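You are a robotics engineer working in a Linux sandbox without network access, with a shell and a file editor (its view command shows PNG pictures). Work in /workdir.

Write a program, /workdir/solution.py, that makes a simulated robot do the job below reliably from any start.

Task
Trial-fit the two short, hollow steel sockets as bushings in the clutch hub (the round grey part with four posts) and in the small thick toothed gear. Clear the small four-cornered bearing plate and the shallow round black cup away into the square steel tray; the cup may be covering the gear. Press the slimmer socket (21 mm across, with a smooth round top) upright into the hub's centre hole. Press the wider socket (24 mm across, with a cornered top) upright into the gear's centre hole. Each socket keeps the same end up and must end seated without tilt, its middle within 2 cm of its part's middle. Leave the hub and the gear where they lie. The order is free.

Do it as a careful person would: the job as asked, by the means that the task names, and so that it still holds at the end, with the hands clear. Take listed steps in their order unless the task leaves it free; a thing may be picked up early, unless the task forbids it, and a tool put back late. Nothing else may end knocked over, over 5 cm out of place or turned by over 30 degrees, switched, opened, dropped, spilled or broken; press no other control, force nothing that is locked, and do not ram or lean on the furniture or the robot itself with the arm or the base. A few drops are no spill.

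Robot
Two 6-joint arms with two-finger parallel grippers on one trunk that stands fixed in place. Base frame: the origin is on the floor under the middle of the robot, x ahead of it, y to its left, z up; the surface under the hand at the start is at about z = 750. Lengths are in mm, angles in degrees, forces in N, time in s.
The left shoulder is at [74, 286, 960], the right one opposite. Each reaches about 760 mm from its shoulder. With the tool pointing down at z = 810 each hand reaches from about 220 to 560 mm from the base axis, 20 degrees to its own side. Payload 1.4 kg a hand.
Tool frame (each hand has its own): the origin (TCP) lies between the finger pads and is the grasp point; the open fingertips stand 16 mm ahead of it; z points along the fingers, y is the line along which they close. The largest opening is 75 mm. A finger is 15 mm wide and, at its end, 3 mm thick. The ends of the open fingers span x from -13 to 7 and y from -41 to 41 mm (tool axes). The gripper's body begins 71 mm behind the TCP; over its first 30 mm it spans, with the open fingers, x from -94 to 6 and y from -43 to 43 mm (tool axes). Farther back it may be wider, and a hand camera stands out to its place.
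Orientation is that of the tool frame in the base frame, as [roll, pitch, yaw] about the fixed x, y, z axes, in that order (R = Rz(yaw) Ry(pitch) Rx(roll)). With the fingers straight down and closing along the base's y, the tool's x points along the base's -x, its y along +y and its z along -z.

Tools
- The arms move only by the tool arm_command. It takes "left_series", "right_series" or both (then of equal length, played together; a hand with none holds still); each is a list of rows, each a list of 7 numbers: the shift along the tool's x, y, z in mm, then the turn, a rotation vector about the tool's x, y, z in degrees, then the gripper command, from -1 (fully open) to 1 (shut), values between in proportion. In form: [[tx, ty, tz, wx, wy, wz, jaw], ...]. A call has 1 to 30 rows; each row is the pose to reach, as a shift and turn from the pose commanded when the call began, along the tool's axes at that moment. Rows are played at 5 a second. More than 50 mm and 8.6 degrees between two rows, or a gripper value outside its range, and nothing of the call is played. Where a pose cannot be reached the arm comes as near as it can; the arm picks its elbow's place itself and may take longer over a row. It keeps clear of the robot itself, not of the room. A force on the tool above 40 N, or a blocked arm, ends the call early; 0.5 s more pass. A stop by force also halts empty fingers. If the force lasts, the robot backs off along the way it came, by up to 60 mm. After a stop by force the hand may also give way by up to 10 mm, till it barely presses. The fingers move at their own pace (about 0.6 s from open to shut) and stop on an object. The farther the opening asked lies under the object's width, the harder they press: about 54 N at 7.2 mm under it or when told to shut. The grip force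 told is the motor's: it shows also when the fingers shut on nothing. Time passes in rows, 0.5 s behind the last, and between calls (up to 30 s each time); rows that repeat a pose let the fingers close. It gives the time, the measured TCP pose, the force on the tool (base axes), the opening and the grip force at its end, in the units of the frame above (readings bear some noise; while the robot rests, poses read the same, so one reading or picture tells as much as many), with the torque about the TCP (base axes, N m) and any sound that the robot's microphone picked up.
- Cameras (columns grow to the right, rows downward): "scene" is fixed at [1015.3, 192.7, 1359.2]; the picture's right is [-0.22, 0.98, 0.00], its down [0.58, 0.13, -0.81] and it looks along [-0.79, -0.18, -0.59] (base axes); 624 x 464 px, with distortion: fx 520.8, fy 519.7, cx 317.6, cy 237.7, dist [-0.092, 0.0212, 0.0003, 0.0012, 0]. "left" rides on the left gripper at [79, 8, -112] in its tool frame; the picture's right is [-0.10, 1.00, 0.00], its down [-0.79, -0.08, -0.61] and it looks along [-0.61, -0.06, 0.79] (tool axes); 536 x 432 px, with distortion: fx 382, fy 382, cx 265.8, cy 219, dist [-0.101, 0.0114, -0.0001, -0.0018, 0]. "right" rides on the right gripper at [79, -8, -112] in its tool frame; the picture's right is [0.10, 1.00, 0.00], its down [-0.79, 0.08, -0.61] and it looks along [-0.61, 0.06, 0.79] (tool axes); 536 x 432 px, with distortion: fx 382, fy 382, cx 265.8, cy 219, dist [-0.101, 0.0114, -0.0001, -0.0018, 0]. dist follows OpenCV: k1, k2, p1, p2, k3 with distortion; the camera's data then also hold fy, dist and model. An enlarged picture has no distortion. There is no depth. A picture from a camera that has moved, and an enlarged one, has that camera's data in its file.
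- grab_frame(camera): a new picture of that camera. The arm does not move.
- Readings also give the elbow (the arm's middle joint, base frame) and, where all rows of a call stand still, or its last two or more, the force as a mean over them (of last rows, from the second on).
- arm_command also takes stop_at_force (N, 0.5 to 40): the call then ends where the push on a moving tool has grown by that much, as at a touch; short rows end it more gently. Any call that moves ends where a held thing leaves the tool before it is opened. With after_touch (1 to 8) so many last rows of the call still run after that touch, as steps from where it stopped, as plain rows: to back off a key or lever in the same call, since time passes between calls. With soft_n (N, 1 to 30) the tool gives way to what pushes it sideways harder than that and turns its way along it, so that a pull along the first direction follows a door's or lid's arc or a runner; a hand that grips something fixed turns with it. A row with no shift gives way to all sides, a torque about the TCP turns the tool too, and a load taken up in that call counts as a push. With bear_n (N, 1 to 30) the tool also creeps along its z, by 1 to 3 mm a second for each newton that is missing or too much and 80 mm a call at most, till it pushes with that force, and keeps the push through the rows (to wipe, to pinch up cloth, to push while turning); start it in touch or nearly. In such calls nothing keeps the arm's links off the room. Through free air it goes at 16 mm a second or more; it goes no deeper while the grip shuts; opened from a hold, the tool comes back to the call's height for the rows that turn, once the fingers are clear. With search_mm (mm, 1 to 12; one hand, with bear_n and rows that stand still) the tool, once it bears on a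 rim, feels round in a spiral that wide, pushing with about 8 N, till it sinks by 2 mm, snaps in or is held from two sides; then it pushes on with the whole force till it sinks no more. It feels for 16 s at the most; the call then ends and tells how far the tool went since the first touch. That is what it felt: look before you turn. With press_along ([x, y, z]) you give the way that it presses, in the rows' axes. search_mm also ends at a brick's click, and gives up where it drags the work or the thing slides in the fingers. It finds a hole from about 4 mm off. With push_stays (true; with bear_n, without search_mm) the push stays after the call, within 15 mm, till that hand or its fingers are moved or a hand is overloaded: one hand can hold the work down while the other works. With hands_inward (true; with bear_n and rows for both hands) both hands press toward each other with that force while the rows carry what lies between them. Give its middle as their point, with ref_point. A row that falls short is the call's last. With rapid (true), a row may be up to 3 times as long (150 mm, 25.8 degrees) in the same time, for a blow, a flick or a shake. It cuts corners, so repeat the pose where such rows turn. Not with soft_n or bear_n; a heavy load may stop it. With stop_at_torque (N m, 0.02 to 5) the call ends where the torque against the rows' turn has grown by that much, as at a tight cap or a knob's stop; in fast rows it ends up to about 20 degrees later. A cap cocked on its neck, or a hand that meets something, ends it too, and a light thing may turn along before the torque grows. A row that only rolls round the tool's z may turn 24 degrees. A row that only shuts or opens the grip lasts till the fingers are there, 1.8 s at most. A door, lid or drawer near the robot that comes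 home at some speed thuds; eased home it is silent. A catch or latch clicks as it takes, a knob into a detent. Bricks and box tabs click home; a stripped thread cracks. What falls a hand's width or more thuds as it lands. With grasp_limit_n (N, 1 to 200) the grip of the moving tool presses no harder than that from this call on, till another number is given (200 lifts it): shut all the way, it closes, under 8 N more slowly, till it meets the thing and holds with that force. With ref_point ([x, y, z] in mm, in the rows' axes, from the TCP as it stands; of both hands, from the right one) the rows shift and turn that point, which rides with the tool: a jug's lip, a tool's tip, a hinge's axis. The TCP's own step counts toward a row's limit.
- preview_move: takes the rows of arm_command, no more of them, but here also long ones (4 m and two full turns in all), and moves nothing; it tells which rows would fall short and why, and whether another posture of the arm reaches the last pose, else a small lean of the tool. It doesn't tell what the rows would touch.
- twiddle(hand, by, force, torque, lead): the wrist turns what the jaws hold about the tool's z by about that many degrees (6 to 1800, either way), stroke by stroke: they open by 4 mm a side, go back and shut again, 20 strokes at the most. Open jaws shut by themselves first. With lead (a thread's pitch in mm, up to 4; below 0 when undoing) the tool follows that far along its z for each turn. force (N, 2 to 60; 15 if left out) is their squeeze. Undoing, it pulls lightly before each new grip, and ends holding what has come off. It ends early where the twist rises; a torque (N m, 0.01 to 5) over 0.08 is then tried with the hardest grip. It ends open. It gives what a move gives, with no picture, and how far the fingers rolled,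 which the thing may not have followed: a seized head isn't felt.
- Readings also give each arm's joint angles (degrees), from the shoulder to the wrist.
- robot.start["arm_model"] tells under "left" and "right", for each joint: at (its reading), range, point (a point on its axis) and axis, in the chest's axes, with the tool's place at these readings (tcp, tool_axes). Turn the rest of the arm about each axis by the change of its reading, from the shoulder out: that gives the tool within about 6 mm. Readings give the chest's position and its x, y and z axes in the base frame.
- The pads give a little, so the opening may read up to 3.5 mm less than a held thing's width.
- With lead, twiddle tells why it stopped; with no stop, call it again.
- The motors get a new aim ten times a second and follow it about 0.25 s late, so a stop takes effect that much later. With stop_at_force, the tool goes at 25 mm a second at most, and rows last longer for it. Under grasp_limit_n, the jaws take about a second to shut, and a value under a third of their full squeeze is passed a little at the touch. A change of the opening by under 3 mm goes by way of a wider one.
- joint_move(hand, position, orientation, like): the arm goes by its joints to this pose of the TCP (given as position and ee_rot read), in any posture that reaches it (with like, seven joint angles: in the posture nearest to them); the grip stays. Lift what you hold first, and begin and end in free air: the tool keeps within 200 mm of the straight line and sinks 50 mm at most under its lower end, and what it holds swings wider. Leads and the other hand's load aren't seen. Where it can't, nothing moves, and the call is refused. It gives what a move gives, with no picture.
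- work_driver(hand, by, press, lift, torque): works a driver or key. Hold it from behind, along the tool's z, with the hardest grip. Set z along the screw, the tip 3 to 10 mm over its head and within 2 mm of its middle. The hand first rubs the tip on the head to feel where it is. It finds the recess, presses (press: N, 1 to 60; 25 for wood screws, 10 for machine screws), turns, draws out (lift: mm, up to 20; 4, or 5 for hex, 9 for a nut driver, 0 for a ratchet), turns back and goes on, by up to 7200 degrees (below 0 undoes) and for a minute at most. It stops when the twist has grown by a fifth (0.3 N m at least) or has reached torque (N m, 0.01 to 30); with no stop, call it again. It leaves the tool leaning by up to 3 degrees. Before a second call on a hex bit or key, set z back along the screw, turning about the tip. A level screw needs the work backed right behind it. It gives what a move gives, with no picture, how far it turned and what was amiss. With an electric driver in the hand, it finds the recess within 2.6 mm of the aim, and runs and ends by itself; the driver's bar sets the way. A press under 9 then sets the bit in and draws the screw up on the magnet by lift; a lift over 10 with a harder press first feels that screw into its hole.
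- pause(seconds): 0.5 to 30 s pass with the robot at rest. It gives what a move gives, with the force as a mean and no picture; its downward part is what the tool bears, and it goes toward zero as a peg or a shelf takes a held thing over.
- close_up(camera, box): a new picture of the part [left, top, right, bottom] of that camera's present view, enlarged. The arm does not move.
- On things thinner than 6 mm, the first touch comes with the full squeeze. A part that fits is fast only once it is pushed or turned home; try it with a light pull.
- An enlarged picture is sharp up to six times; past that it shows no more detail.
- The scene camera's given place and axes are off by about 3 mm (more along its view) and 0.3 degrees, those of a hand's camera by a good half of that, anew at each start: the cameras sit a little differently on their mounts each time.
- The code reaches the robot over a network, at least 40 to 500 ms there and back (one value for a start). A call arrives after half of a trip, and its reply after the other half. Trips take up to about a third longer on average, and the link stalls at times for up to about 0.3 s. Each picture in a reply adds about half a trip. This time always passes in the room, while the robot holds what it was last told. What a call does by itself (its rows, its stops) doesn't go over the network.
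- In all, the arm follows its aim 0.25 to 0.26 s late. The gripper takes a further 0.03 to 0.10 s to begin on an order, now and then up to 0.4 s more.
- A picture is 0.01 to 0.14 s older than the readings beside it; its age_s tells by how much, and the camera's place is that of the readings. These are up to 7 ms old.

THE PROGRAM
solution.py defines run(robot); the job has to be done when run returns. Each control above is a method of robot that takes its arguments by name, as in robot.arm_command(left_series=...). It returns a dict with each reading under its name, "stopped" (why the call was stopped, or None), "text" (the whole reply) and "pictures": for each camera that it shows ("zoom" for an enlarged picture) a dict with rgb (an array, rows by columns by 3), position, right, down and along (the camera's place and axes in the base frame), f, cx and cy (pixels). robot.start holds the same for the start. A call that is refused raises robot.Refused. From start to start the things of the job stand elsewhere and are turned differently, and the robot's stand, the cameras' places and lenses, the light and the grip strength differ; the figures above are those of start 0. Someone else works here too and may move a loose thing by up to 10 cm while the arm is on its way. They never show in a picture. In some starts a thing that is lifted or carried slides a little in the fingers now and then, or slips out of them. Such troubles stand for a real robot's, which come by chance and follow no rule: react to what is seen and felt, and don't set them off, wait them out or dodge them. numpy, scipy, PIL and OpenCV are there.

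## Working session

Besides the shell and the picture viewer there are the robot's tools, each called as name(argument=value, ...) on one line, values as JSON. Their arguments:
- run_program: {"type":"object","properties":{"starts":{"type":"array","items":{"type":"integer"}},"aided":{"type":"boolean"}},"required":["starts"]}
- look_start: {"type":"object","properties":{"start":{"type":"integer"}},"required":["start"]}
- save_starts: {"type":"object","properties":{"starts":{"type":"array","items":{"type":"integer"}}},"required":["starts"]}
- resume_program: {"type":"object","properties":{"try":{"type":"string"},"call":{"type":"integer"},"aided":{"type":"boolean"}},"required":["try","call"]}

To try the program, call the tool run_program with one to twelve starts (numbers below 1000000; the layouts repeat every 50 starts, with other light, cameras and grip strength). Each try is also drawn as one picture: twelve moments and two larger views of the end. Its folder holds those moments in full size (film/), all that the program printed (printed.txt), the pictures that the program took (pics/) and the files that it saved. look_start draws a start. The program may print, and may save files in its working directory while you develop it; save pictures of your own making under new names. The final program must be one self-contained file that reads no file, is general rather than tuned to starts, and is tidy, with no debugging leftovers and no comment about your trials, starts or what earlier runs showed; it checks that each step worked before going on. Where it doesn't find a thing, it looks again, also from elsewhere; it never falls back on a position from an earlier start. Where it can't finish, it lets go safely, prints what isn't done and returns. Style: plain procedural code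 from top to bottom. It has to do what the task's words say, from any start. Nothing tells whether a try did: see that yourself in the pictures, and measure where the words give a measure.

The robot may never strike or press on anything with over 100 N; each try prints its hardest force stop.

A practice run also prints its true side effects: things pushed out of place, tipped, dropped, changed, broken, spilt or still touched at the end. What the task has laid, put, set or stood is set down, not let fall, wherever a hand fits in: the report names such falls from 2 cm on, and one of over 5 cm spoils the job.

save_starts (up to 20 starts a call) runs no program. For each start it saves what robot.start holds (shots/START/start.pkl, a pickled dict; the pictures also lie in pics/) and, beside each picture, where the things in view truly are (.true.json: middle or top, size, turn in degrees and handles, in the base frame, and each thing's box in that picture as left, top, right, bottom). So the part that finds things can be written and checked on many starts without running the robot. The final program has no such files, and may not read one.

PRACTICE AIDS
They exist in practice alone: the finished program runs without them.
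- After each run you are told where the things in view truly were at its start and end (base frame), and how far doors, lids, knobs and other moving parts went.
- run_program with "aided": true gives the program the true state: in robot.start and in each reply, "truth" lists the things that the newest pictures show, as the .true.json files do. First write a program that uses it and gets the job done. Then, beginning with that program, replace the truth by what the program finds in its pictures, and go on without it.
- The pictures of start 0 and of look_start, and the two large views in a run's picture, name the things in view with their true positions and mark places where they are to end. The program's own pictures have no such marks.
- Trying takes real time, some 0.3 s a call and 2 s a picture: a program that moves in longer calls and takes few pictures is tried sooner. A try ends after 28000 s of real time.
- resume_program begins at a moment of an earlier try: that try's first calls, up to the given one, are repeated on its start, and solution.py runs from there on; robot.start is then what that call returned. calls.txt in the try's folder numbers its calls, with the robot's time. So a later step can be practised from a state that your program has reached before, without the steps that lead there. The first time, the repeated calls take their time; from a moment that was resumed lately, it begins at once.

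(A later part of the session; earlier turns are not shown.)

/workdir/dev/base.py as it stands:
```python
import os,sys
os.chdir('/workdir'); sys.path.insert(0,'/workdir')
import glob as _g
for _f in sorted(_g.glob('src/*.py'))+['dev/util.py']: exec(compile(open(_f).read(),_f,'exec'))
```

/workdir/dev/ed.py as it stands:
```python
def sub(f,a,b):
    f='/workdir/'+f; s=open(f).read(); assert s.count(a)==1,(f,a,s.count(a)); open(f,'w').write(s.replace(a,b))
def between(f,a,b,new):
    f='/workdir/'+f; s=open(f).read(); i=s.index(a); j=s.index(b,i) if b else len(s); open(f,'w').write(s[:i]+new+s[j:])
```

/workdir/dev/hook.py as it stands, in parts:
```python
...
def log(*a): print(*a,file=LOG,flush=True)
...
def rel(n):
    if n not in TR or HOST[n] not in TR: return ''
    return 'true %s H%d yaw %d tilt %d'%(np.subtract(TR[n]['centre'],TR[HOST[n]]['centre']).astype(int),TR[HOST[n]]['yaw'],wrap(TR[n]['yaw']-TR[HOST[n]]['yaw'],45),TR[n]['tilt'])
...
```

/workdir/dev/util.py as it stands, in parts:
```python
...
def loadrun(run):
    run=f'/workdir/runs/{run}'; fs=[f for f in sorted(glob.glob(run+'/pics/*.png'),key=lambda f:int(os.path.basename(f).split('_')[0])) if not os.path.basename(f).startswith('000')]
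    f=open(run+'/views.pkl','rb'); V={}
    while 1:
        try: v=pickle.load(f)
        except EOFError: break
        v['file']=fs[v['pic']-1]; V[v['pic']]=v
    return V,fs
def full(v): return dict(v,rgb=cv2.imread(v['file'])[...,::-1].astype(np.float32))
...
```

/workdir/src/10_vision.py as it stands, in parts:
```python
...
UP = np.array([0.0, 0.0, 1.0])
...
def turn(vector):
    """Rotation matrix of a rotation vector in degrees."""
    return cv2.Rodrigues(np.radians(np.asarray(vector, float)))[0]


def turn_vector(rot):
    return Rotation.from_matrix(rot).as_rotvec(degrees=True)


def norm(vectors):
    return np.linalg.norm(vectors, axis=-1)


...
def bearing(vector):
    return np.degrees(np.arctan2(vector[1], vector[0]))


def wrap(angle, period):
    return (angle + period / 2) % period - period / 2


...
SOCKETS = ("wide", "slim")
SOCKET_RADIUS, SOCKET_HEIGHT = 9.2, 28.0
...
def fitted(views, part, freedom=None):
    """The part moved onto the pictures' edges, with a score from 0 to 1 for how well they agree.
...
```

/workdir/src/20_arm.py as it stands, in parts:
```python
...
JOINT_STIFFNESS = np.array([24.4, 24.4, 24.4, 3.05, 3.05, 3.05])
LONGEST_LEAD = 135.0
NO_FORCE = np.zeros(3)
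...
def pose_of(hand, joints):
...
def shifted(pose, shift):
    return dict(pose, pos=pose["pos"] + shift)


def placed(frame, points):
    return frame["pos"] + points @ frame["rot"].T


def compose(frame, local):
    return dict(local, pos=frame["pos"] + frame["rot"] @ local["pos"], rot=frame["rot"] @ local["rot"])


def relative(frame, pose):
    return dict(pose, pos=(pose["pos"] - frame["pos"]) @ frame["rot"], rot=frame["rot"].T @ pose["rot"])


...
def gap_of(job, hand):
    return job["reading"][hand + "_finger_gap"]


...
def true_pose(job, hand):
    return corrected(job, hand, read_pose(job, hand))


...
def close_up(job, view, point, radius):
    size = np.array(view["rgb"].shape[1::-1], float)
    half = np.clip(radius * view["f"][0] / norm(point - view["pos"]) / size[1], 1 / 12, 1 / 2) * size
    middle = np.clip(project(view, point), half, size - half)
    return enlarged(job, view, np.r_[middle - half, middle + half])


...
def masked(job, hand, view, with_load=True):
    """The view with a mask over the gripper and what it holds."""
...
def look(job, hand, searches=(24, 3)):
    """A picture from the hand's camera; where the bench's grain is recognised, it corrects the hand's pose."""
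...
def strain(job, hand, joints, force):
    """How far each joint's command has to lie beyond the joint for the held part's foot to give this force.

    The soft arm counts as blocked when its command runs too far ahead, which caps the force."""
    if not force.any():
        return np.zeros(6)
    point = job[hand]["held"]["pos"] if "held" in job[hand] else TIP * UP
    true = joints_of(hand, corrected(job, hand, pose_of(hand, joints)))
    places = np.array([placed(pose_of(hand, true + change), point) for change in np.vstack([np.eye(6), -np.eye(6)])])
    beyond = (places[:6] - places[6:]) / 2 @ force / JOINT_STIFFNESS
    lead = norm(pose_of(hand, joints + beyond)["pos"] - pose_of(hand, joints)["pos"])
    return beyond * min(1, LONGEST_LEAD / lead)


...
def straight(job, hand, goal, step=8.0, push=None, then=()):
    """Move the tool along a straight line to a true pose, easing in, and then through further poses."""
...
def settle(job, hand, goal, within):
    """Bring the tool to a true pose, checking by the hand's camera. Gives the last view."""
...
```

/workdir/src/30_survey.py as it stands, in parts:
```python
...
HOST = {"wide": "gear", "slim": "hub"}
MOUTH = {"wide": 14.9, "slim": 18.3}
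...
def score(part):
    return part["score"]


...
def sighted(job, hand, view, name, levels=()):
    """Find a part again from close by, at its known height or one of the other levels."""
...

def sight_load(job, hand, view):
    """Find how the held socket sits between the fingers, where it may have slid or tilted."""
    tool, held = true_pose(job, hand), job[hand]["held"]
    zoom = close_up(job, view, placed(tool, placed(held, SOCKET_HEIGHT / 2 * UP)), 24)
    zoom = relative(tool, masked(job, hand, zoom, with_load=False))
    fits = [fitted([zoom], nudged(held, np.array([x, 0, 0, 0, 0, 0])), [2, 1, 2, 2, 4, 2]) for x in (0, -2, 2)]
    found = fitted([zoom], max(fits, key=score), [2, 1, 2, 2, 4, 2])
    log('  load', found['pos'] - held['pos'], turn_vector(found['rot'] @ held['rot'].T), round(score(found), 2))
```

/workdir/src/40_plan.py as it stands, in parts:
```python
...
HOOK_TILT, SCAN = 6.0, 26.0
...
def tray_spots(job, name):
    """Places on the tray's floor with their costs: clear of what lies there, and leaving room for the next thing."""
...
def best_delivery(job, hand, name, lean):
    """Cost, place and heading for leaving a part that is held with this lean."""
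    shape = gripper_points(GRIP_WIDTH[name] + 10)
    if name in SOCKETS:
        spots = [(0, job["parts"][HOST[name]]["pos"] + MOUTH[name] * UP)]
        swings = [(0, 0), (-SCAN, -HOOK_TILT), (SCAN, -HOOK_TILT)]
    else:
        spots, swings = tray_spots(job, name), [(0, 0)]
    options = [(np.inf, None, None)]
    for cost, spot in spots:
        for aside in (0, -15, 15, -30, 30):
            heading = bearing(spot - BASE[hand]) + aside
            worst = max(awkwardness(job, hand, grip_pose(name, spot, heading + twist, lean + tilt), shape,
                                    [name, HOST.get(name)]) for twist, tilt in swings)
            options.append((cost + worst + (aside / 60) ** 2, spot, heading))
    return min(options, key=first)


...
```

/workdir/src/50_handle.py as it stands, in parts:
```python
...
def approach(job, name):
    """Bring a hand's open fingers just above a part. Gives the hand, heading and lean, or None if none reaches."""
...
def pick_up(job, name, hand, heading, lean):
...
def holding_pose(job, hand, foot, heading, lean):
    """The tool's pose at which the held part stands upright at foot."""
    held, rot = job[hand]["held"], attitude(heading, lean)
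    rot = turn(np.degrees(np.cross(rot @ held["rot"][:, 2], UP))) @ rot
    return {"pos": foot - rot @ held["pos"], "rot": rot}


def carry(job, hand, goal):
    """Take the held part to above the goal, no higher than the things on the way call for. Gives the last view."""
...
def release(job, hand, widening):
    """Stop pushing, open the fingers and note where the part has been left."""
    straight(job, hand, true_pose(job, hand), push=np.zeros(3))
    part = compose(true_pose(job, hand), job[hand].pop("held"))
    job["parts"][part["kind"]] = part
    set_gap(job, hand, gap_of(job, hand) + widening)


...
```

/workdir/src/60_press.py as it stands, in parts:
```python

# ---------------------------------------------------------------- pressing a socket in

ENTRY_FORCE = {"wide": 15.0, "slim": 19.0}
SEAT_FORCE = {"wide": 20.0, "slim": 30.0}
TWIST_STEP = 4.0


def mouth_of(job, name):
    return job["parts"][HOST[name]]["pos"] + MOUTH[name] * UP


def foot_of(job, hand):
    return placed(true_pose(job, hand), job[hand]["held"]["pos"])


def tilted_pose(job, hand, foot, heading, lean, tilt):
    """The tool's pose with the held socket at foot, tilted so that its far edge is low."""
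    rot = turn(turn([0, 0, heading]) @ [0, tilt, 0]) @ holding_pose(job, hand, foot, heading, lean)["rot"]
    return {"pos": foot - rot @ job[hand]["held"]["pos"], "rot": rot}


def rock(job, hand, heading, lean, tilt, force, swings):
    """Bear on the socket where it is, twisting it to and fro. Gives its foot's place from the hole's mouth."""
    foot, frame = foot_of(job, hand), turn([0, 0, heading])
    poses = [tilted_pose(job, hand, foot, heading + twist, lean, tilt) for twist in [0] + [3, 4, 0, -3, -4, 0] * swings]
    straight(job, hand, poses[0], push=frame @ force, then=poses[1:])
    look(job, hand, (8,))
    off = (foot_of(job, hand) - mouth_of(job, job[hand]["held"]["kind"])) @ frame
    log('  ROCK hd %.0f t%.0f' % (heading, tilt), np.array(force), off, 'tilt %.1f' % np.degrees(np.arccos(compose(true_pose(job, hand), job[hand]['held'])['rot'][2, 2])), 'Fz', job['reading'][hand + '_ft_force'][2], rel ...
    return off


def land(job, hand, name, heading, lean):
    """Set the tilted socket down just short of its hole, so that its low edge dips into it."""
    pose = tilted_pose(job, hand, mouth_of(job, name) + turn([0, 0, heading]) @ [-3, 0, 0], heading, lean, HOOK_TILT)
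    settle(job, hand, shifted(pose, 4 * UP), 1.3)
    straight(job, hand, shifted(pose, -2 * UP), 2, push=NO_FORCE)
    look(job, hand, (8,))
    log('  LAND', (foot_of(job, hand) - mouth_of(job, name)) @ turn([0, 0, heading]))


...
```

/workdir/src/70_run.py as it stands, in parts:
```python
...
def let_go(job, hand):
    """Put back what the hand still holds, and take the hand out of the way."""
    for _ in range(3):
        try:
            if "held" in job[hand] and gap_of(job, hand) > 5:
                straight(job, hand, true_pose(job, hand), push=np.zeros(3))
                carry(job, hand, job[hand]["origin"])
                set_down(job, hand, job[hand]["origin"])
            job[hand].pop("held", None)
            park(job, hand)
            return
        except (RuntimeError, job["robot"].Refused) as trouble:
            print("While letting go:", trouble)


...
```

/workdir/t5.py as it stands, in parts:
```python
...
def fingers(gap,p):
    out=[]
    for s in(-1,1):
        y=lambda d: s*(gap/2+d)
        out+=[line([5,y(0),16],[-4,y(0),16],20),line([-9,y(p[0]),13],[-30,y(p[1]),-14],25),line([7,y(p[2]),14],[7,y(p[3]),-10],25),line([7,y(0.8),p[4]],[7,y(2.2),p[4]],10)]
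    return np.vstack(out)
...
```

View /workdir/v/a.png

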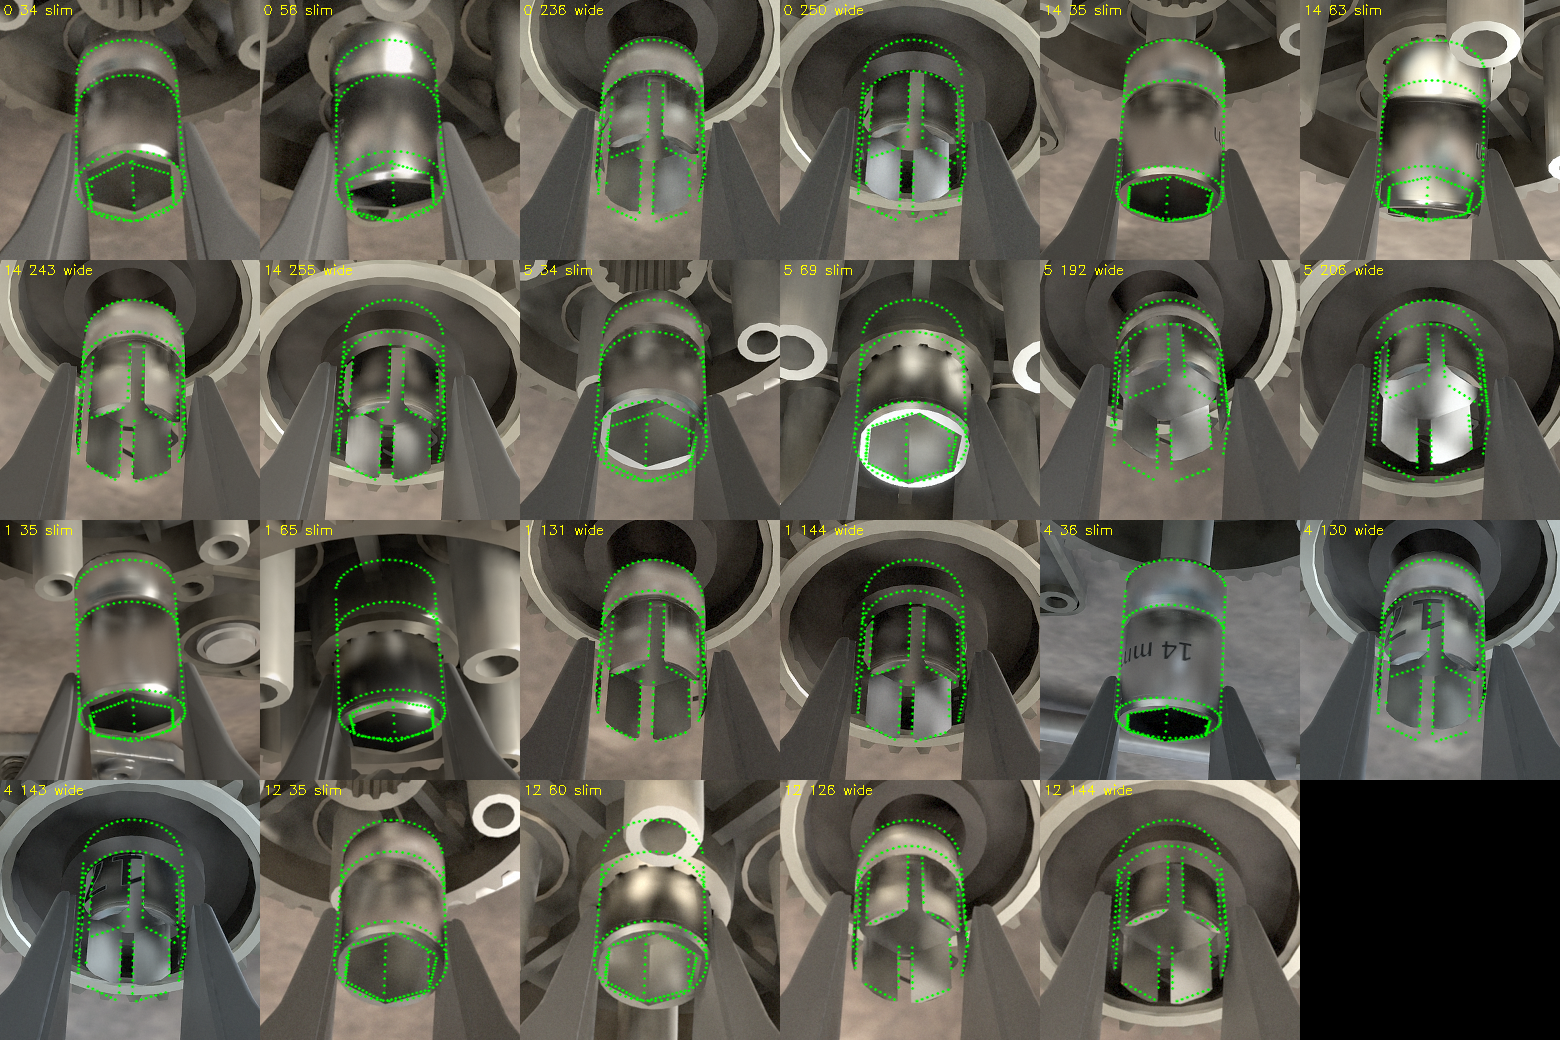

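```bash
cd /workdir && cat > /tmp/b.py <<'E'
exec(open('/workdir/dev/base.py').read())
def mjob(v,h): return {'reading':{h+'_position':v['tools'][h]['pos'],h+'_ee_rot':Rotation.from_matrix(v['tools'][h]['rot']).as_euler('xyz',degrees=True),h+'_finger_gap':v['gaps'][h]},h:dict(shift=np.zeros(3),twist=np.eye(3),held=v['held'][h]),'parts':v['parts']}
for s in (0,14,5,1,4,12,8,23):
    V,fs=loadrun(f'026_start{s}')
    for v in [v for v in V.values() if 'sight_load' in v['tag']]:
        h=v['tag'].split()[1]; held=v['held'][h]; n=held['kind']; out='%d %d %s dz %d'%(s,v['pic'],n,v['truth'][n]['centre'][2]-placed(v['tools'][h],placed(held,14*UP))[2])
        for w in (v,V[v['pic']-1]):
            f=relative(compose(v['tools'][h],held),masked(mjob(v,h),h,full(w),False))
            F=[fitted([f],dict(kind=n,pos=z*UP,rot=np.eye(3)),[.05,.05,3,0,0,3]) for z in range(-8,5,2)]; b=max(F,key=score)
            out+=' | %s %.2f (%.2f)'%(b['pos'].round(1),b['score'],max(g['score'] for g in F if abs(g['pos'][2]-b['pos'][2])>1.5))
        print(out)
E
python /tmp/b.py
```

```text
0 34 slim dz -3 | [-0.  -0.  -2.1] 0.84 (0.54) | [-0.  -0.5 -2.8] 0.80 (0.73)
0 56 slim dz 0 | [-0.  -0.  -8.3] 0.52 (0.49) | [-0.4 -0.  -7.6] 0.52 (0.42)
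0 236 wide dz -2 | [ 0.   0.  -1.2] 0.83 (0.75) | [ 0.  -0.  -1.5] 0.80 (0.63)
0 250 wide dz -3 | [ 0.  -0.  -4.1] 0.71 (0.69) | [ 0.  -0.1 -4.6] 0.70 (0.67)
14 35 slim dz 0 | [-0.  0. -0.] 0.87 (0.45) | [-0.   0.  -0.2] 0.86 (0.51)
14 63 slim dz 3 | [ 0.  -0.  -3.3] 0.42 (0.36) | [ 0.  -0.2 -2.3] 0.38 (0.32)
14 243 wide dz 0 | [0.1 0.1 0.1] 0.86 (0.56) | [ 0.1  0.  -0.2] 0.84 (0.60)
14 255 wide dz 0 | [0.2 0.  2.9] 0.68 (0.66) | [ 0.   0.  -0.3] 0.62 (0.62)
5 34 slim dz -3 | [ 0.3 -0.  -3.3] 0.89 (0.47) | [ 0.3 -0.  -3.4] 0.84 (0.70)
5 69 slim dz 4 | [0.  0.7 0.6] 0.70 (0.42) | [0.  0.7 0.6] 0.73 (0.61)
5 192 wide dz -5 | [ 0.   0.1 -5.8] 0.79 (0.74) | [-0.  -0.1 -4.5] 0.61 (0.45)
5 206 wide dz -2 | [ 0.1  0.  -1.5] 0.70 (0.68) | [ 0.  -0.  -3.9] 0.68 (0.59)
1 35 slim dz -1 | [-0.  -0.  -1.5] 0.87 (0.48) | [ 0.1  0.  -1.6] 0.79 (0.47)
1 65 slim dz 3 | [-0.1 -0.   2.1] 0.65 (0.40) | [-0.  -0.   1.8] 0.52 (0.19)
1 131 wide dz 0 | [-0.   0.2  0.1] 0.87 (0.63) | [-0.   0.  -0.1] 0.86 (0.58)
1 144 wide dz 0 | [-0.   0.2  0.3] 0.68 (0.67) | [0.  0.  1.7] 0.65 (0.65)
1 173 wide dz 0 | [-0.   0.1  0. ] 0.84 (0.69) | [ 0.   0.  -0.2] 0.88 (0.49)
1 189 wide dz 1 | [0.  0.1 1.6] 0.69 (0.66) | [0.  0.  2.4] 0.63 (0.53)
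4 36 slim dz 0 | [-0.1  0.   0. ] 0.82 (0.42) | [0. 0. 0.] 0.79 (0.38)
4 130 wide dz -2 | [-0.   0.2 -2.3] 0.86 (0.71) | [-0.   0.  -2.5] 0.81 (0.59)
4 143 wide dz -2 | [ 0.   0.1 -0. ] 0.67 (0.66) | [ 0.   0.  -2.3] 0.67 (0.65)
12 35 slim dz 0 | [0.  0.1 0.7] 0.81 (0.50) | [0.  0.2 0.1] 0.82 (0.43)
12 60 slim dz 5 | [-0.   0.2  0.3] 0.60 (0.53) | [-0.  -0.4  0.3] 0.56 (0.47)
12 126 wide dz 0 | [ 0.  -0.1  1.4] 0.87 (0.66) | [ 0.  -0.2  1.3] 0.76 (0.56)
12 144 wide dz 1 | [ 0.  -0.   5.1] 0.66 (0.66) | [ 0.  -0.1  1.4] 0.59 (0.57)
8 34 slim dz 0 | [ 0.  -0.   0.3] 0.85 (0.48) | [-0.1 -0.   0. ] 0.77 (0.43)
8 44 slim dz 0 | [-0.  -0.   0.2] 0.86 (0.41) | [-0.2 -0.   0. ] 0.84 (0.53)
8 124 wide dz 0 | [0.  0.2 0.1] 0.83 (0.55) | [ 0.   0.1 -0.2] 0.79 (0.63)
8 140 wide dz 0 | [-0.   0.2 -0.5] 0.65 (0.59) | [-0.  -0.  -0.7] 0.54 (0.50)
23 34 slim dz 0 | [-0.1 -0.1  0.1] 0.83 (0.42) | [-0.  -0.3 -0.2] 0.72 (0.38)
23 141 wide dz 0 | [0.  0.2 0.1] 0.83 (0.58) | [0. 0. 0.] 0.78 (0.53)
23 154 wide dz 1 | [-0.   0.3  0.2] 0.64 (0.64) | [-0.   0.1 -0.4] 0.69 (0.67)
```

```bash
cd /workdir && python - <<'E'
exec(open('dev/ed.py').read())
sub('src/20_arm.py','''    lead = norm(pose_of(hand, joints + beyond)["pos"] - pose_of(hand, joints)["pos"])
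    return beyond * min(1, LONGEST_LEAD / lead)
''','''    return beyond / max(1, abs(beyond).max() / MOST_STRAIN, abs(beyond[1:4].sum()) / MOST_BEND)
''')
sub('src/20_arm.py','LONGEST_LEAD = 135.0','MOST_STRAIN, MOST_BEND = 7.8, 18.0')
between('src/30_survey.py','def sight_load',None,'''def sight_load(job, hand, view):
    """Find how far the held socket has slid along its axis between the fingers."""
    held = job[hand]["held"]
    socket = compose(true_pose(job, hand), held)
    zoom = close_up(job, view, placed(socket, SOCKET_HEIGHT / 2 * UP), 26)
    zoom = relative(socket, masked(job, hand, zoom, with_load=False))
    found = max((fitted([zoom], dict(held, pos=z * UP, rot=np.eye(3)), [0.05, 0.05, 3, 0, 0, 3]) for z in range(-8, 5)), key=score)
    log('  load', found['pos'], turn_vector(found['rot']), round(score(found), 2))
    if score(found) < 0.6:
        raise RuntimeError("the socket sits askew in the fingers")
    job[hand]["held"] = dict(held, pos=placed(held, found["pos"]))
''')
sub('src/40_plan.py','swings = [(0, 0), (-SCAN, -HOOK_TILT), (SCAN, -HOOK_TILT)]','twists = (0, -SCAN, SCAN)')
sub('src/40_plan.py','spots, swings = tray_spots(job, name), [(0, 0)]','spots, twists = tray_spots(job, name), (0,)')
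sub('src/40_plan.py','''heading + twist, lean + tilt), shape,
                                    [name, HOST.get(name)]) for twist, tilt in swings)''','''heading + twist, lean), shape,
                                    [name, HOST.get(name)]) for twist in twists)''')
open('src/60_press.py','w').write('''

# ---------------------------------------------------------------- pressing a socket in

ENTRY_FORCE = {"wide": 14.0, "slim": 17.0}
SEAT_FORCE = {"wide": 17.0, "slim": 23.0}
TWIST_STEP = 7.5
SPLINE_FROM_POST = 12.6


def mouth_of(job, name):
    return job["parts"][HOST[name]]["pos"] + MOUTH[name] * UP


def foot_of(job, hand):
    return placed(true_pose(job, hand), job[hand]["held"]["pos"])


def tilted_pose(job, hand, foot, heading, lean, tilt):
    """The tool's pose with the held socket at foot, tilted so that its left edge is low."""
    rot = turn(turn([0, 0, heading]) @ [-tilt, 0, 0]) @ holding_pose(job, hand, foot, heading, lean)["rot"]
    return {"pos": foot - rot @ job[hand]["held"]["pos"], "rot": rot}


def rock(job, hand, heading, lean, tilt, force, swings):
    """Bear on the socket where it is, twisting it to and fro. Gives its foot's place from the hole's mouth."""
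    foot, frame = foot_of(job, hand), turn([0, 0, heading])
    poses = [tilted_pose(job, hand, foot, heading + twist, lean, tilt) for twist in [0] + [3, 4, 0, -3, -4, 0] * swings]
    straight(job, hand, poses[0], push=frame @ force, then=poses[1:])
    look(job, hand, (8,))
    off = (foot_of(job, hand) - mouth_of(job, job[hand]["held"]["kind"])) @ frame
    log('  ROCK hd %.0f t%.0f' % (heading, tilt), off, 'tilt %.1f' % np.degrees(np.arccos(compose(true_pose(job, hand), job[hand]['held'])['rot'][2, 2])), 'Fz', job['reading'][hand + '_ft_force'][2], rel(job[hand]['held']['kind']))
    return off


def land(job, hand, name, heading, lean, side):
    """Set the tilted socket down just beside the middle of its hole, so that its low edge dips into it."""
    mouth = mouth_of(job, name)
    pose = tilted_pose(job, hand, mouth + turn([0, 0, heading]) @ [0, -2.5 * side, 0], heading, lean, side * HOOK_TILT)
    settle(job, hand, shifted(pose, 5 * UP), 1.5)
    for below in (2, 4, 6):
        straight(job, hand, shifted(pose, -below * UP), 2, push=NO_FORCE)
        if foot_of(job, hand)[2] < mouth[2] + 0.5:
            break
    log('  LAND', below, (foot_of(job, hand) - mouth) @ turn([0, 0, heading]))


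def twist_in(job, hand, name, headings, lean, side):
    """Press the low edge against the hole's wall and turn on through the headings till the socket sinks."""
    heights, off = [], np.zeros(3)
    for heading in headings:
        force = ENTRY_FORCE[name] * np.array([np.clip(-0.03 * off[0], -0.07, 0.07), 0.1 * side, -1])
        off = rock(job, hand, heading, lean, side * HOOK_TILT, force, 1 if heights else 2)
        if off[2] > 0.5:
            job[hand]["held"]["pos"] = placed(job[hand]["held"], -off[2] * UP)
        heights.append(min(off[2], 0))
        if off[2] < -3 or off[2] < max(heights[-3:]) - 1.8:
            return heading, True
        if norm(off[:2]) > 6:
            break
    return heading, False


def push_home(job, hand, name, heading, lean):
    """Stand the socket upright and press it down till it sinks no more. Gives its depth."""
    depths = [(mouth_of(job, name) - foot_of(job, hand))[2]]
    while len(depths) < 3 or len(depths) < 12 and depths[-1] > depths[-2] + 0.7:
        depths.append(-rock(job, hand, heading, lean, 0, SEAT_FORCE[name] * np.array([0.05, 0, -1]), 2)[2])
    return depths[-1]


def press_in(job, name):
    plan = approach(job, name)
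    if not plan:
        raise RuntimeError(f"no hand reaches both the {name} socket and the {HOST[name]}")
    hand, _, lean = plan
    pick_up(job, name, *plan)
    _, spot, middle = best_delivery(job, hand, name, lean)
    if spot is None:
        raise RuntimeError(f"the {HOST[name]} is out of reach")
    view = carry(job, hand, holding_pose(job, hand, spot, middle, lean))
    for way, side in ((1, 1), (-1, -1), (1, -1), (-1, 1)):
        sight_load(job, hand, view)
        host = sighted(job, hand, view, HOST[name])
        in_step = wrap(bearing(host["rot"][:, 0]) + SPLINE_FROM_POST - middle, TWIST_STEP)
        headings = middle + in_step + way * TWIST_STEP * np.arange(-3, 4)
        land(job, hand, name, headings[0], lean, side)
        heading, sunk = twist_in(job, hand, name, headings, lean, side)
        if sunk and push_home(job, hand, name, heading, lean) > 3:
            return release(job, hand, 6)
        straight(job, hand, true_pose(job, hand), push=NO_FORCE)
        view = settle(job, hand, shifted(true_pose(job, hand), 10 * UP), 3)
    raise RuntimeError(f"the {name} socket did not go in")
''')
sub('src/70_run.py','''            if "held" in job[hand] and gap_of(job, hand) > 5:
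                straight(job, hand, true_pose(job, hand), push=np.zeros(3))
''','''            name = job[hand].get("held", {}).get("kind")
            if name in SOCKETS and norm(foot_of(job, hand) - mouth_of(job, name) + 14 * UP) < 12:
                release(job, hand, 6)
            elif name and gap_of(job, hand) > 5:
                straight(job, hand, true_pose(job, hand), push=NO_FORCE)
''')
E
sed -i 's/push=np.zeros(3)/push=NO_FORCE/' src/*.py
cat > dev/exp9.py <<'E'
MOST_TRIES=2
ORDER=('slim',)
def missing(job): return [n for n in('slim','hub') if n not in job['parts']]
E
./build.sh dev/aided.py dev/exp9.py
```

```text
(no output)
```

run_program(starts=[0,3,8,10,13,14,21,27,28,31], aided=true)

```text
start 0: the program ran to its end; ended at 230 s after 176 calls; force stops 0; side effects: clutch hub was pushed out of place; picture: runs/027_start0/film.png
truly, at the start (base frame, mm): clutch lifter plate middle [600.0, -31.0, 756.0], turned -90.0 degrees; steel soaking tray middle [378.0, 172.0, 770.0], turned 34.0 degrees; socket middle [286.0, -55.0, 764.0], turned -41.0 degrees; clutch hub middle [429.0, -39.0, 766.0], turned 176.0 degrees; oil spinner cup middle [410.0, -160.0, 772.0], turned -90.0 degrees; socket middle [291.0, -195.0, 764.0], turned 52.0 degrees; primary drive gear middle [410.0, -160.0, 757.0], turned -90.0 degrees; wire brush middle [315.0, -520.0, 770.0], turned 88.0 degrees; used clutch spring middle [638.0, -157.0, 762.0], turned -123.0 degrees; used clutch spring middle [648.0, -141.0, 762.0], turned -123.0 degrees; used clutch spring middle [658.0, -125.0, 762.0], turned -123.0 degrees; blue plastic scraper middle [424.0, -494.0, 761.0], turned 85.0 degrees; low round stool middle [616.0, 303.0, 833.0], turned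 -90.0 degrees
truly, at the end (base frame, mm): clutch lifter plate middle [600.0, -31.0, 756.0], turned -90.0 degrees; steel soaking tray middle [378.0, 172.0, 770.0], turned 34.0 degrees; socket middle [284.0, -41.0, 769.0], turned -35.0 degrees; clutch hub middle [284.0, -41.0, 766.0], turned -125.0 degrees; oil spinner cup middle [410.0, -160.0, 772.0], turned -90.0 degrees; socket middle [291.0, -195.0, 764.0], turned 52.0 degrees; primary drive gear middle [410.0, -160.0, 757.0], turned -90.0 degrees; wire brush middle [315.0, -520.0, 770.0], turned 88.0 degrees; oily grey rag middle [340.0, -800.0, 758.0], its own corners [[401.0, -723.0, 751.0], [435.0, -812.0, 751.0], [311.0, -906.0, 751.0], [251.0, -789.0, 749.0]], 72% lying open; blue plastic scraper middle [424.0, -494.0, 761.0], turned 85.0 degrees
Starting over: the hub is not where it was
All done.
real 397 s, cpu 32, calls 176, pics 94

start 3: the program ran to its end; ended at 184 s after 133 calls; force stops 0; side effects: none; picture: runs/027_start3/film.png
truly, at the start (base frame, mm): clutch lifter plate middle [689.0, 47.0, 756.0], turned 177.0 degrees; steel soaking tray middle [445.0, 259.0, 770.0], turned -119.0 degrees; socket middle [403.0, 10.0, 764.0], turned -79.0 degrees; clutch hub middle [509.0, 3.0, 766.0], turned -73.0 degrees; oil spinner cup middle [510.0, -110.0, 772.0], turned -90.0 degrees; socket middle [419.0, -241.0, 764.0], turned -135.0 degrees; primary drive gear middle [510.0, -110.0, 757.0], turned -90.0 degrees; wire brush middle [415.0, -470.0, 770.0], turned 88.0 degrees; blue plastic scraper middle [524.0, -444.0, 761.0], turned 85.0 degrees
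truly, at the end (base frame, mm): clutch lifter plate middle [689.0, 47.0, 756.0], turned 177.0 degrees; steel soaking tray middle [445.0, 259.0, 770.0], turned -119.0 degrees; socket middle [508.0, 4.0, 768.0], turned -66.0 degrees; clutch hub middle [507.0, 4.0, 766.0], turned -66.0 degrees; oil spinner cup middle [510.0, -110.0, 772.0], turned -90.0 degrees; socket middle [419.0, -241.0, 764.0], turned -135.0 degrees; primary drive gear middle [510.0, -110.0, 757.0], turned -90.0 degrees; wire brush middle [415.0, -470.0, 770.0], turned 88.0 degrees; oily grey rag middle [440.0, -750.0, 758.0], its own corners [[501.0, -673.0, 751.0], [535.0, -762.0, 751.0], [411.0, -856.0, 751.0], [351.0, -739.0, 749.0]], 72% lying open
Starting over: the slim is not where it was
All done.
real 302 s, cpu 28, calls 133, pics 91

start 8: the program ran to its end; ended at 269 s after 172 calls; force stops 0; side effects: none; picture: runs/027_start8/film.png
truly, at the start (base frame, mm): clutch lifter plate middle [700.0, 19.0, 756.0], turned -90.0 degrees; steel soaking tray middle [475.0, 272.0, 770.0], turned 38.0 degrees; socket middle [501.0, 78.0, 764.0], turned 119.0 degrees; clutch hub middle [590.0, 39.0, 766.0], turned 2.0 degrees; oil spinner cup middle [510.0, -110.0, 772.0], turned -90.0 degrees; socket middle [464.0, -242.0, 764.0], turned -10.0 degrees; primary drive gear middle [510.0, -110.0, 757.0], turned -90.0 degrees; wire brush middle [415.0, -470.0, 770.0], turned 88.0 degrees
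truly, at the end (base frame, mm): clutch lifter plate middle [700.0, 19.0, 756.0], turned -90.0 degrees; steel soaking tray middle [475.0, 272.0, 770.0], turned 38.0 degrees; socket middle [586.0, 40.0, 768.0], turned 84.0 degrees; clutch hub middle [586.0, 40.0, 766.0], turned -6.0 degrees; oil spinner cup middle [510.0, -110.0, 772.0], turned -90.0 degrees; socket middle [464.0, -242.0, 764.0], turned -10.0 degrees; primary drive gear middle [510.0, -110.0, 757.0], turned -90.0 degrees; wire brush middle [415.0, -470.0, 770.0], turned 88.0 degrees; oily grey rag middle [440.0, -750.0, 758.0], its own corners [[501.0, -673.0, 751.0], [535.0, -762.0, 751.0], [411.0, -856.0, 751.0], [351.0, -739.0, 749.0]], 72% lying open
Starting over: the slim is not where it was
All done.
real 420 s, cpu 33, calls 172, pics 108

start 10: the program ran to its end; ended at 247 s after 147 calls; force stops 0; side effects: none; picture: runs/027_start10/film.png
truly, at the start (base frame, mm): clutch lifter plate middle [600.0, -31.0, 756.0], turned -90.0 degrees; steel soaking tray middle [369.0, 206.0, 770.0], turned -147.0 degrees; socket middle [330.0, -115.0, 764.0], turned 56.0 degrees; clutch hub middle [510.0, -20.0, 766.0], turned -90.0 degrees; oil spinner cup middle [410.0, -160.0, 772.0], turned -90.0 degrees; socket middle [418.0, -348.0, 764.0], turned -126.0 degrees; primary drive gear middle [410.0, -160.0, 757.0], turned -90.0 degrees; wire brush middle [315.0, -520.0, 770.0], turned 88.0 degrees; used clutch spring middle [638.0, -157.0, 762.0], turned -123.0 degrees; used clutch spring middle [648.0, -141.0, 762.0], turned -123.0 degrees; used clutch spring middle [658.0, -125.0, 762.0], turned -123.0 degrees; blue plastic scraper middle [424.0, -494.0, 761.0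], turned 85.0 degrees; low round stool middle [616.0, 303.0, 833.0], turned -90.0 degrees
truly, at the end (base frame, mm): clutch lifter plate middle [600.0, -31.0, 756.0], turned -90.0 degrees; steel soaking tray middle [369.0, 206.0, 770.0], turned -147.0 degrees; socket middle [510.0, -20.0, 768.0], turned 45.0 degrees; clutch hub middle [510.0, -20.0, 766.0], turned -90.0 degrees; oil spinner cup middle [410.0, -160.0, 772.0], turned -90.0 degrees; socket middle [418.0, -348.0, 764.0], turned -126.0 degrees; primary drive gear middle [410.0, -160.0, 757.0], turned -90.0 degrees; wire brush middle [315.0, -520.0, 770.0], turned 88.0 degrees; blue plastic scraper middle [424.0, -494.0, 761.0], turned 85.0 degrees; oily grey rag middle [340.0, -800.0, 758.0], its own corners [[401.0, -723.0, 751.0], [435.0, -812.0, 751.0], [311.0, -906.0, 751.0], [251.0, -789.0, 749.0]], 72% lying open
All done.
real 414 s, cpu 30, calls 147, pics 87

start 13: the program ran to its end; ended at 250 s after 188 calls; force stops 0; side effects: none; picture: runs/027_start13/film.png
truly, at the start (base frame, mm): clutch lifter plate middle [650.0, -31.0, 756.0], turned -90.0 degrees; steel soaking tray middle [425.0, 262.0, 770.0], turned -50.0 degrees; socket middle [516.0, 67.0, 764.0], turned -39.0 degrees; clutch hub middle [512.0, -23.0, 766.0], turned -98.0 degrees; oil spinner cup middle [460.0, -160.0, 772.0], turned -90.0 degrees; socket middle [386.0, -128.0, 764.0], turned 153.0 degrees; primary drive gear middle [460.0, -160.0, 757.0], turned -90.0 degrees; used clutch spring middle [688.0, -157.0, 762.0], turned -123.0 degrees; wire brush middle [365.0, -520.0, 770.0], turned 88.0 degrees; used clutch spring middle [698.0, -141.0, 762.0], turned -123.0 degrees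; used clutch spring middle [708.0, -125.0, 762.0], turned -123.0 degrees; low round stool middle [666.0, 303.0, 833.0], turned -90.0 degrees
truly, at the end (base frame, mm): clutch lifter plate middle [650.0, -31.0, 756.0], turned -90.0 degrees; steel soaking tray middle [425.0, 262.0, 770.0], turned -50.0 degrees; socket middle [513.0, -23.0, 773.0], turned -51.0 degrees; clutch hub middle [513.0, -23.0, 766.0], turned -96.0 degrees; oil spinner cup middle [460.0, -160.0, 772.0], turned -90.0 degrees; socket middle [386.0, -128.0, 764.0], turned 153.0 degrees; primary drive gear middle [460.0, -160.0, 757.0], turned -90.0 degrees; wire brush middle [365.0, -520.0, 770.0], turned 88.0 degrees; blue plastic scraper middle [474.0, -494.0, 761.0], turned 85.0 degrees; oily grey rag middle [390.0, -800.0, 758.0], its own corners [[451.0, -723.0, 751.0], [485.0, -812.0, 751.0], [361.0, -906.0, 751.0], [301.0, -789.0, 749.0]], 72% lying open
Starting over: the left arm was stopped: stopped in row 20 (left hand): the arm was blocked; the commanded pose is now the measured one
Starting over: no hand reaches both the slim socket and the hub
Not done: slim
real 430 s, cpu 37, calls 188, pics 115

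start 14: the program ran to its end; ended at 252 s after 140 calls; force stops 0; side effects: none; picture: runs/027_start14/film.png
truly, at the start (base frame, mm): clutch lifter plate middle [600.0, -31.0, 756.0], turned -90.0 degrees; steel soaking tray middle [375.0, 146.0, 770.0], turned -1.0 degrees; socket middle [359.0, -37.0, 764.0], turned -141.0 degrees; clutch hub middle [510.0, -20.0, 766.0], turned -90.0 degrees; oil spinner cup middle [410.0, -160.0, 772.0], turned -90.0 degrees; socket middle [383.0, -333.0, 764.0], turned 105.0 degrees; primary drive gear middle [410.0, -160.0, 757.0], turned -90.0 degrees; wire brush middle [315.0, -520.0, 770.0], turned 88.0 degrees; used clutch spring middle [638.0, -157.0, 762.0], turned -123.0 degrees; used clutch spring middle [648.0, -141.0, 762.0], turned -123.0 degrees; low round stool middle [616.0, 303.0, 833.0], turned -90.0 degrees; blue plastic scraper middle [424.0, -494.0, 761.0], turned 85.0 degrees; used clutch spring middle [658.0, -125.0, 762.0], turned -123.0 degrees; used clutch spring middle [690.0, -127.0, 770.0], turned -90.0 degrees; black side panel middle [703.0, -199.0, 762.0], turned -90.0 degrees; clutch flange bolt middle [717.0, -216.0, 757.0], turned 75.0 degrees
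truly, at the end (base frame, mm): clutch lifter plate middle [600.0, -31.0, 756.0], turned -90.0 degrees; steel soaking tray middle [375.0, 146.0, 770.0], turned -1.0 degrees; socket middle [510.0, -20.0, 768.0], turned -135.0 degrees; clutch hub middle [510.0, -20.0, 766.0], turned -90.0 degrees; oil spinner cup middle [410.0, -160.0, 772.0], turned -90.0 degrees; socket middle [383.0, -333.0, 764.0], turned 105.0 degrees; primary drive gear middle [410.0, -160.0, 757.0], turned -90.0 degrees; wire brush middle [315.0, -520.0, 770.0], turned 88.0 degrees; blue plastic scraper middle [424.0, -494.0, 761.0], turned 85.0 degrees; oily grey rag middle [340.0, -800.0, 758.0], its own corners [[401.0, -723.0, 751.0], [435.0, -812.0, 751.0], [311.0, -906.0, 751.0], [251.0, -789.0, 749.0]], 72% lying open
All done.
real 395 s, cpu 30, calls 140, pics 82

start 21: the program ran to its end; ended at 153 s after 107 calls; force stops 0; side effects: none; picture: runs/027_start21/film.png
truly, at the start (base frame, mm): clutch lifter plate middle [650.0, -31.0, 756.0], turned -90.0 degrees; steel soaking tray middle [378.0, 212.0, 770.0], turned 5.0 degrees; socket middle [399.0, -18.0, 764.0], turned -122.0 degrees; clutch hub middle [560.0, -20.0, 766.0], turned -90.0 degrees; oil spinner cup middle [460.0, -160.0, 772.0], turned -90.0 degrees; socket middle [398.0, -323.0, 764.0], turned -70.0 degrees; primary drive gear middle [460.0, -160.0, 757.0], turned -90.0 degrees; wire brush middle [365.0, -520.0, 770.0], turned 88.0 degrees; blue plastic scraper middle [474.0, -494.0, 761.0], turned 85.0 degrees; used clutch spring middle [688.0, -157.0, 762.0], turned -123.0 degrees; used clutch spring middle [698.0, -141.0, 762.0], turned -123.0 degrees; used clutch spring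 middle [708.0, -125.0, 762.0], turned -123.0 degrees
truly, at the end (base frame, mm): clutch lifter plate middle [650.0, -31.0, 756.0], turned -90.0 degrees; steel soaking tray middle [378.0, 212.0, 770.0], turned 5.0 degrees; socket middle [558.0, -21.0, 768.0], turned -135.0 degrees; clutch hub middle [558.0, -21.0, 766.0], turned -90.0 degrees; oil spinner cup middle [460.0, -160.0, 772.0], turned -90.0 degrees; socket middle [398.0, -323.0, 764.0], turned -70.0 degrees; primary drive gear middle [460.0, -160.0, 757.0], turned -90.0 degrees; wire brush middle [365.0, -520.0, 770.0], turned 88.0 degrees; oily grey rag middle [390.0, -800.0, 758.0], its own corners [[451.0, -723.0, 751.0], [485.0, -812.0, 751.0], [361.0, -906.0, 751.0], [301.0, -789.0, 749.0]], 72% lying open; blue plastic scraper middle [474.0, -494.0, 761.0], turned 85.0 degrees
All done.
real 257 s, cpu 22, calls 107, pics 68

start 27: the program ran to its end; ended at 194 s after 142 calls; force stops 0; side effects: none; picture: runs/027_start27/film.png
truly, at the start (base frame, mm): clutch lifter plate middle [650.0, -31.0, 756.0], turned -90.0 degrees; steel soaking tray middle [419.0, 166.0, 770.0], turned 152.0 degrees; socket middle [326.0, -115.0, 764.0], turned 154.0 degrees; clutch hub middle [560.0, -20.0, 766.0], turned -90.0 degrees; oil spinner cup middle [460.0, -160.0, 772.0], turned -90.0 degrees; socket middle [343.0, -162.0, 764.0], turned -67.0 degrees; primary drive gear middle [460.0, -160.0, 757.0], turned -90.0 degrees; wire brush middle [365.0, -520.0, 770.0], turned 88.0 degrees; low round stool middle [666.0, 303.0, 833.0], turned -90.0 degrees
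truly, at the end (base frame, mm): clutch lifter plate middle [650.0, -31.0, 756.0], turned -90.0 degrees; steel soaking tray middle [419.0, 166.0, 770.0], turned 152.0 degrees; socket middle [555.0, -29.0, 768.0], turned 142.0 degrees; clutch hub middle [555.0, -29.0, 766.0], turned -83.0 degrees; oil spinner cup middle [460.0, -160.0, 772.0], turned -90.0 degrees; socket middle [343.0, -162.0, 764.0], turned -67.0 degrees; primary drive gear middle [460.0, -160.0, 757.0], turned -90.0 degrees; wire brush middle [365.0, -520.0, 770.0], turned 88.0 degrees; oily grey rag middle [390.0, -800.0, 758.0], its own corners [[451.0, -723.0, 751.0], [485.0, -812.0, 751.0], [361.0, -906.0, 751.0], [301.0, -789.0, 749.0]], 72% lying open; blue plastic scraper middle [474.0, -494.0, 761.0], turned 85.0 degrees
All done.
real 349 s, cpu 29, calls 142, pics 86

start 28: the program ran to its end; ended at 182 s after 114 calls; force stops 0; side effects: none; picture: runs/027_start28/film.png
truly, at the start (base frame, mm): clutch lifter plate middle [650.0, 19.0, 756.0], turned -90.0 degrees; steel soaking tray middle [417.0, 263.0, 770.0], turned 122.0 degrees; socket middle [428.0, 82.0, 764.0], turned 139.0 degrees; clutch hub middle [560.0, 30.0, 766.0], turned -90.0 degrees; oil spinner cup middle [460.0, -110.0, 772.0], turned -90.0 degrees; socket middle [432.0, -171.0, 764.0], turned 139.0 degrees; primary drive gear middle [460.0, -110.0, 757.0], turned -90.0 degrees; wire brush middle [365.0, -470.0, 770.0], turned 88.0 degrees; used clutch spring middle [688.0, -107.0, 762.0], turned -123.0 degrees; used clutch spring middle [698.0, -91.0, 762.0], turned -123.0 degrees; used clutch spring middle [708.0, -75.0, 762.0], turned -123.0 degrees; blue plastic scraper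 middle [474.0, -444.0, 761.0], turned 85.0 degrees
truly, at the end (base frame, mm): clutch lifter plate middle [650.0, 19.0, 756.0], turned -90.0 degrees; steel soaking tray middle [417.0, 263.0, 770.0], turned 122.0 degrees; socket middle [562.0, 33.0, 768.0], turned 142.0 degrees; clutch hub middle [562.0, 33.0, 766.0], turned -83.0 degrees; oil spinner cup middle [460.0, -110.0, 772.0], turned -90.0 degrees; socket middle [432.0, -171.0, 764.0], turned 139.0 degrees; primary drive gear middle [460.0, -110.0, 757.0], turned -90.0 degrees; wire brush middle [365.0, -470.0, 770.0], turned 88.0 degrees; oily grey rag middle [390.0, -750.0, 758.0], its own corners [[451.0, -673.0, 751.0], [485.0, -762.0, 751.0], [361.0, -856.0, 751.0], [301.0, -739.0, 749.0]], 72% lying open; blue plastic scraper middle [474.0, -444.0, 761.0], turned 85.0 degrees
Starting over: the slim is not where it was
All done.
real 279 s, cpu 25, calls 114, pics 84

start 31: the program ran to its end; ended at 174 s after 121 calls; force stops 0; side effects: none; picture: runs/027_start31/film.png
truly, at the start (base frame, mm): clutch lifter plate middle [593.0, 43.0, 756.0], turned -174.0 degrees; steel soaking tray middle [358.0, 240.0, 770.0], turned -9.0 degrees; socket middle [300.0, 56.0, 764.0], turned 148.0 degrees; clutch hub middle [451.0, 32.0, 766.0], turned -176.0 degrees; oil spinner cup middle [410.0, -110.0, 772.0], turned -90.0 degrees; socket middle [282.0, -307.0, 764.0], turned -163.0 degrees; primary drive gear middle [410.0, -110.0, 757.0], turned -90.0 degrees; wire brush middle [315.0, -470.0, 770.0], turned 88.0 degrees; used clutch spring middle [638.0, -107.0, 762.0], turned -123.0 degrees; low round stool middle [616.0, 353.0, 833.0], turned -90.0 degrees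; used clutch spring middle [648.0, -91.0, 762.0], turned -123.0 degrees; used clutch spring middle [658.0, -75.0, 762.0], turned -123.0 degrees; blue plastic scraper middle [424.0, -444.0, 761.0], turned 85.0 degrees; small nut middle [654.0, 193.0, 752.0], turned -80.0 degrees; used clutch spring middle [690.0, -77.0, 770.0], turned -90.0 degrees; black side panel middle [703.0, -149.0, 762.0], turned -90.0 degrees
truly, at the end (base frame, mm): clutch lifter plate middle [593.0, 43.0, 756.0], turned -174.0 degrees; steel soaking tray middle [358.0, 240.0, 770.0], turned -9.0 degrees; socket middle [449.0, 31.0, 768.0], turned 132.0 degrees; clutch hub middle [449.0, 31.0, 766.0], turned 177.0 degrees; oil spinner cup middle [410.0, -110.0, 772.0], turned -90.0 degrees; socket middle [282.0, -307.0, 764.0], turned -163.0 degrees; primary drive gear middle [410.0, -110.0, 757.0], turned -90.0 degrees; wire brush middle [315.0, -470.0, 770.0], turned 88.0 degrees; oily grey rag middle [340.0, -750.0, 758.0], its own corners [[401.0, -673.0, 751.0], [435.0, -762.0, 751.0], [311.0, -856.0, 751.0], [251.0, -739.0, 749.0]], 72% lying open; blue plastic scraper middle [424.0, -444.0, 761.0], turned 85.0 degrees
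All done.
real 311 s, cpu 28, calls 121, pics 78
```

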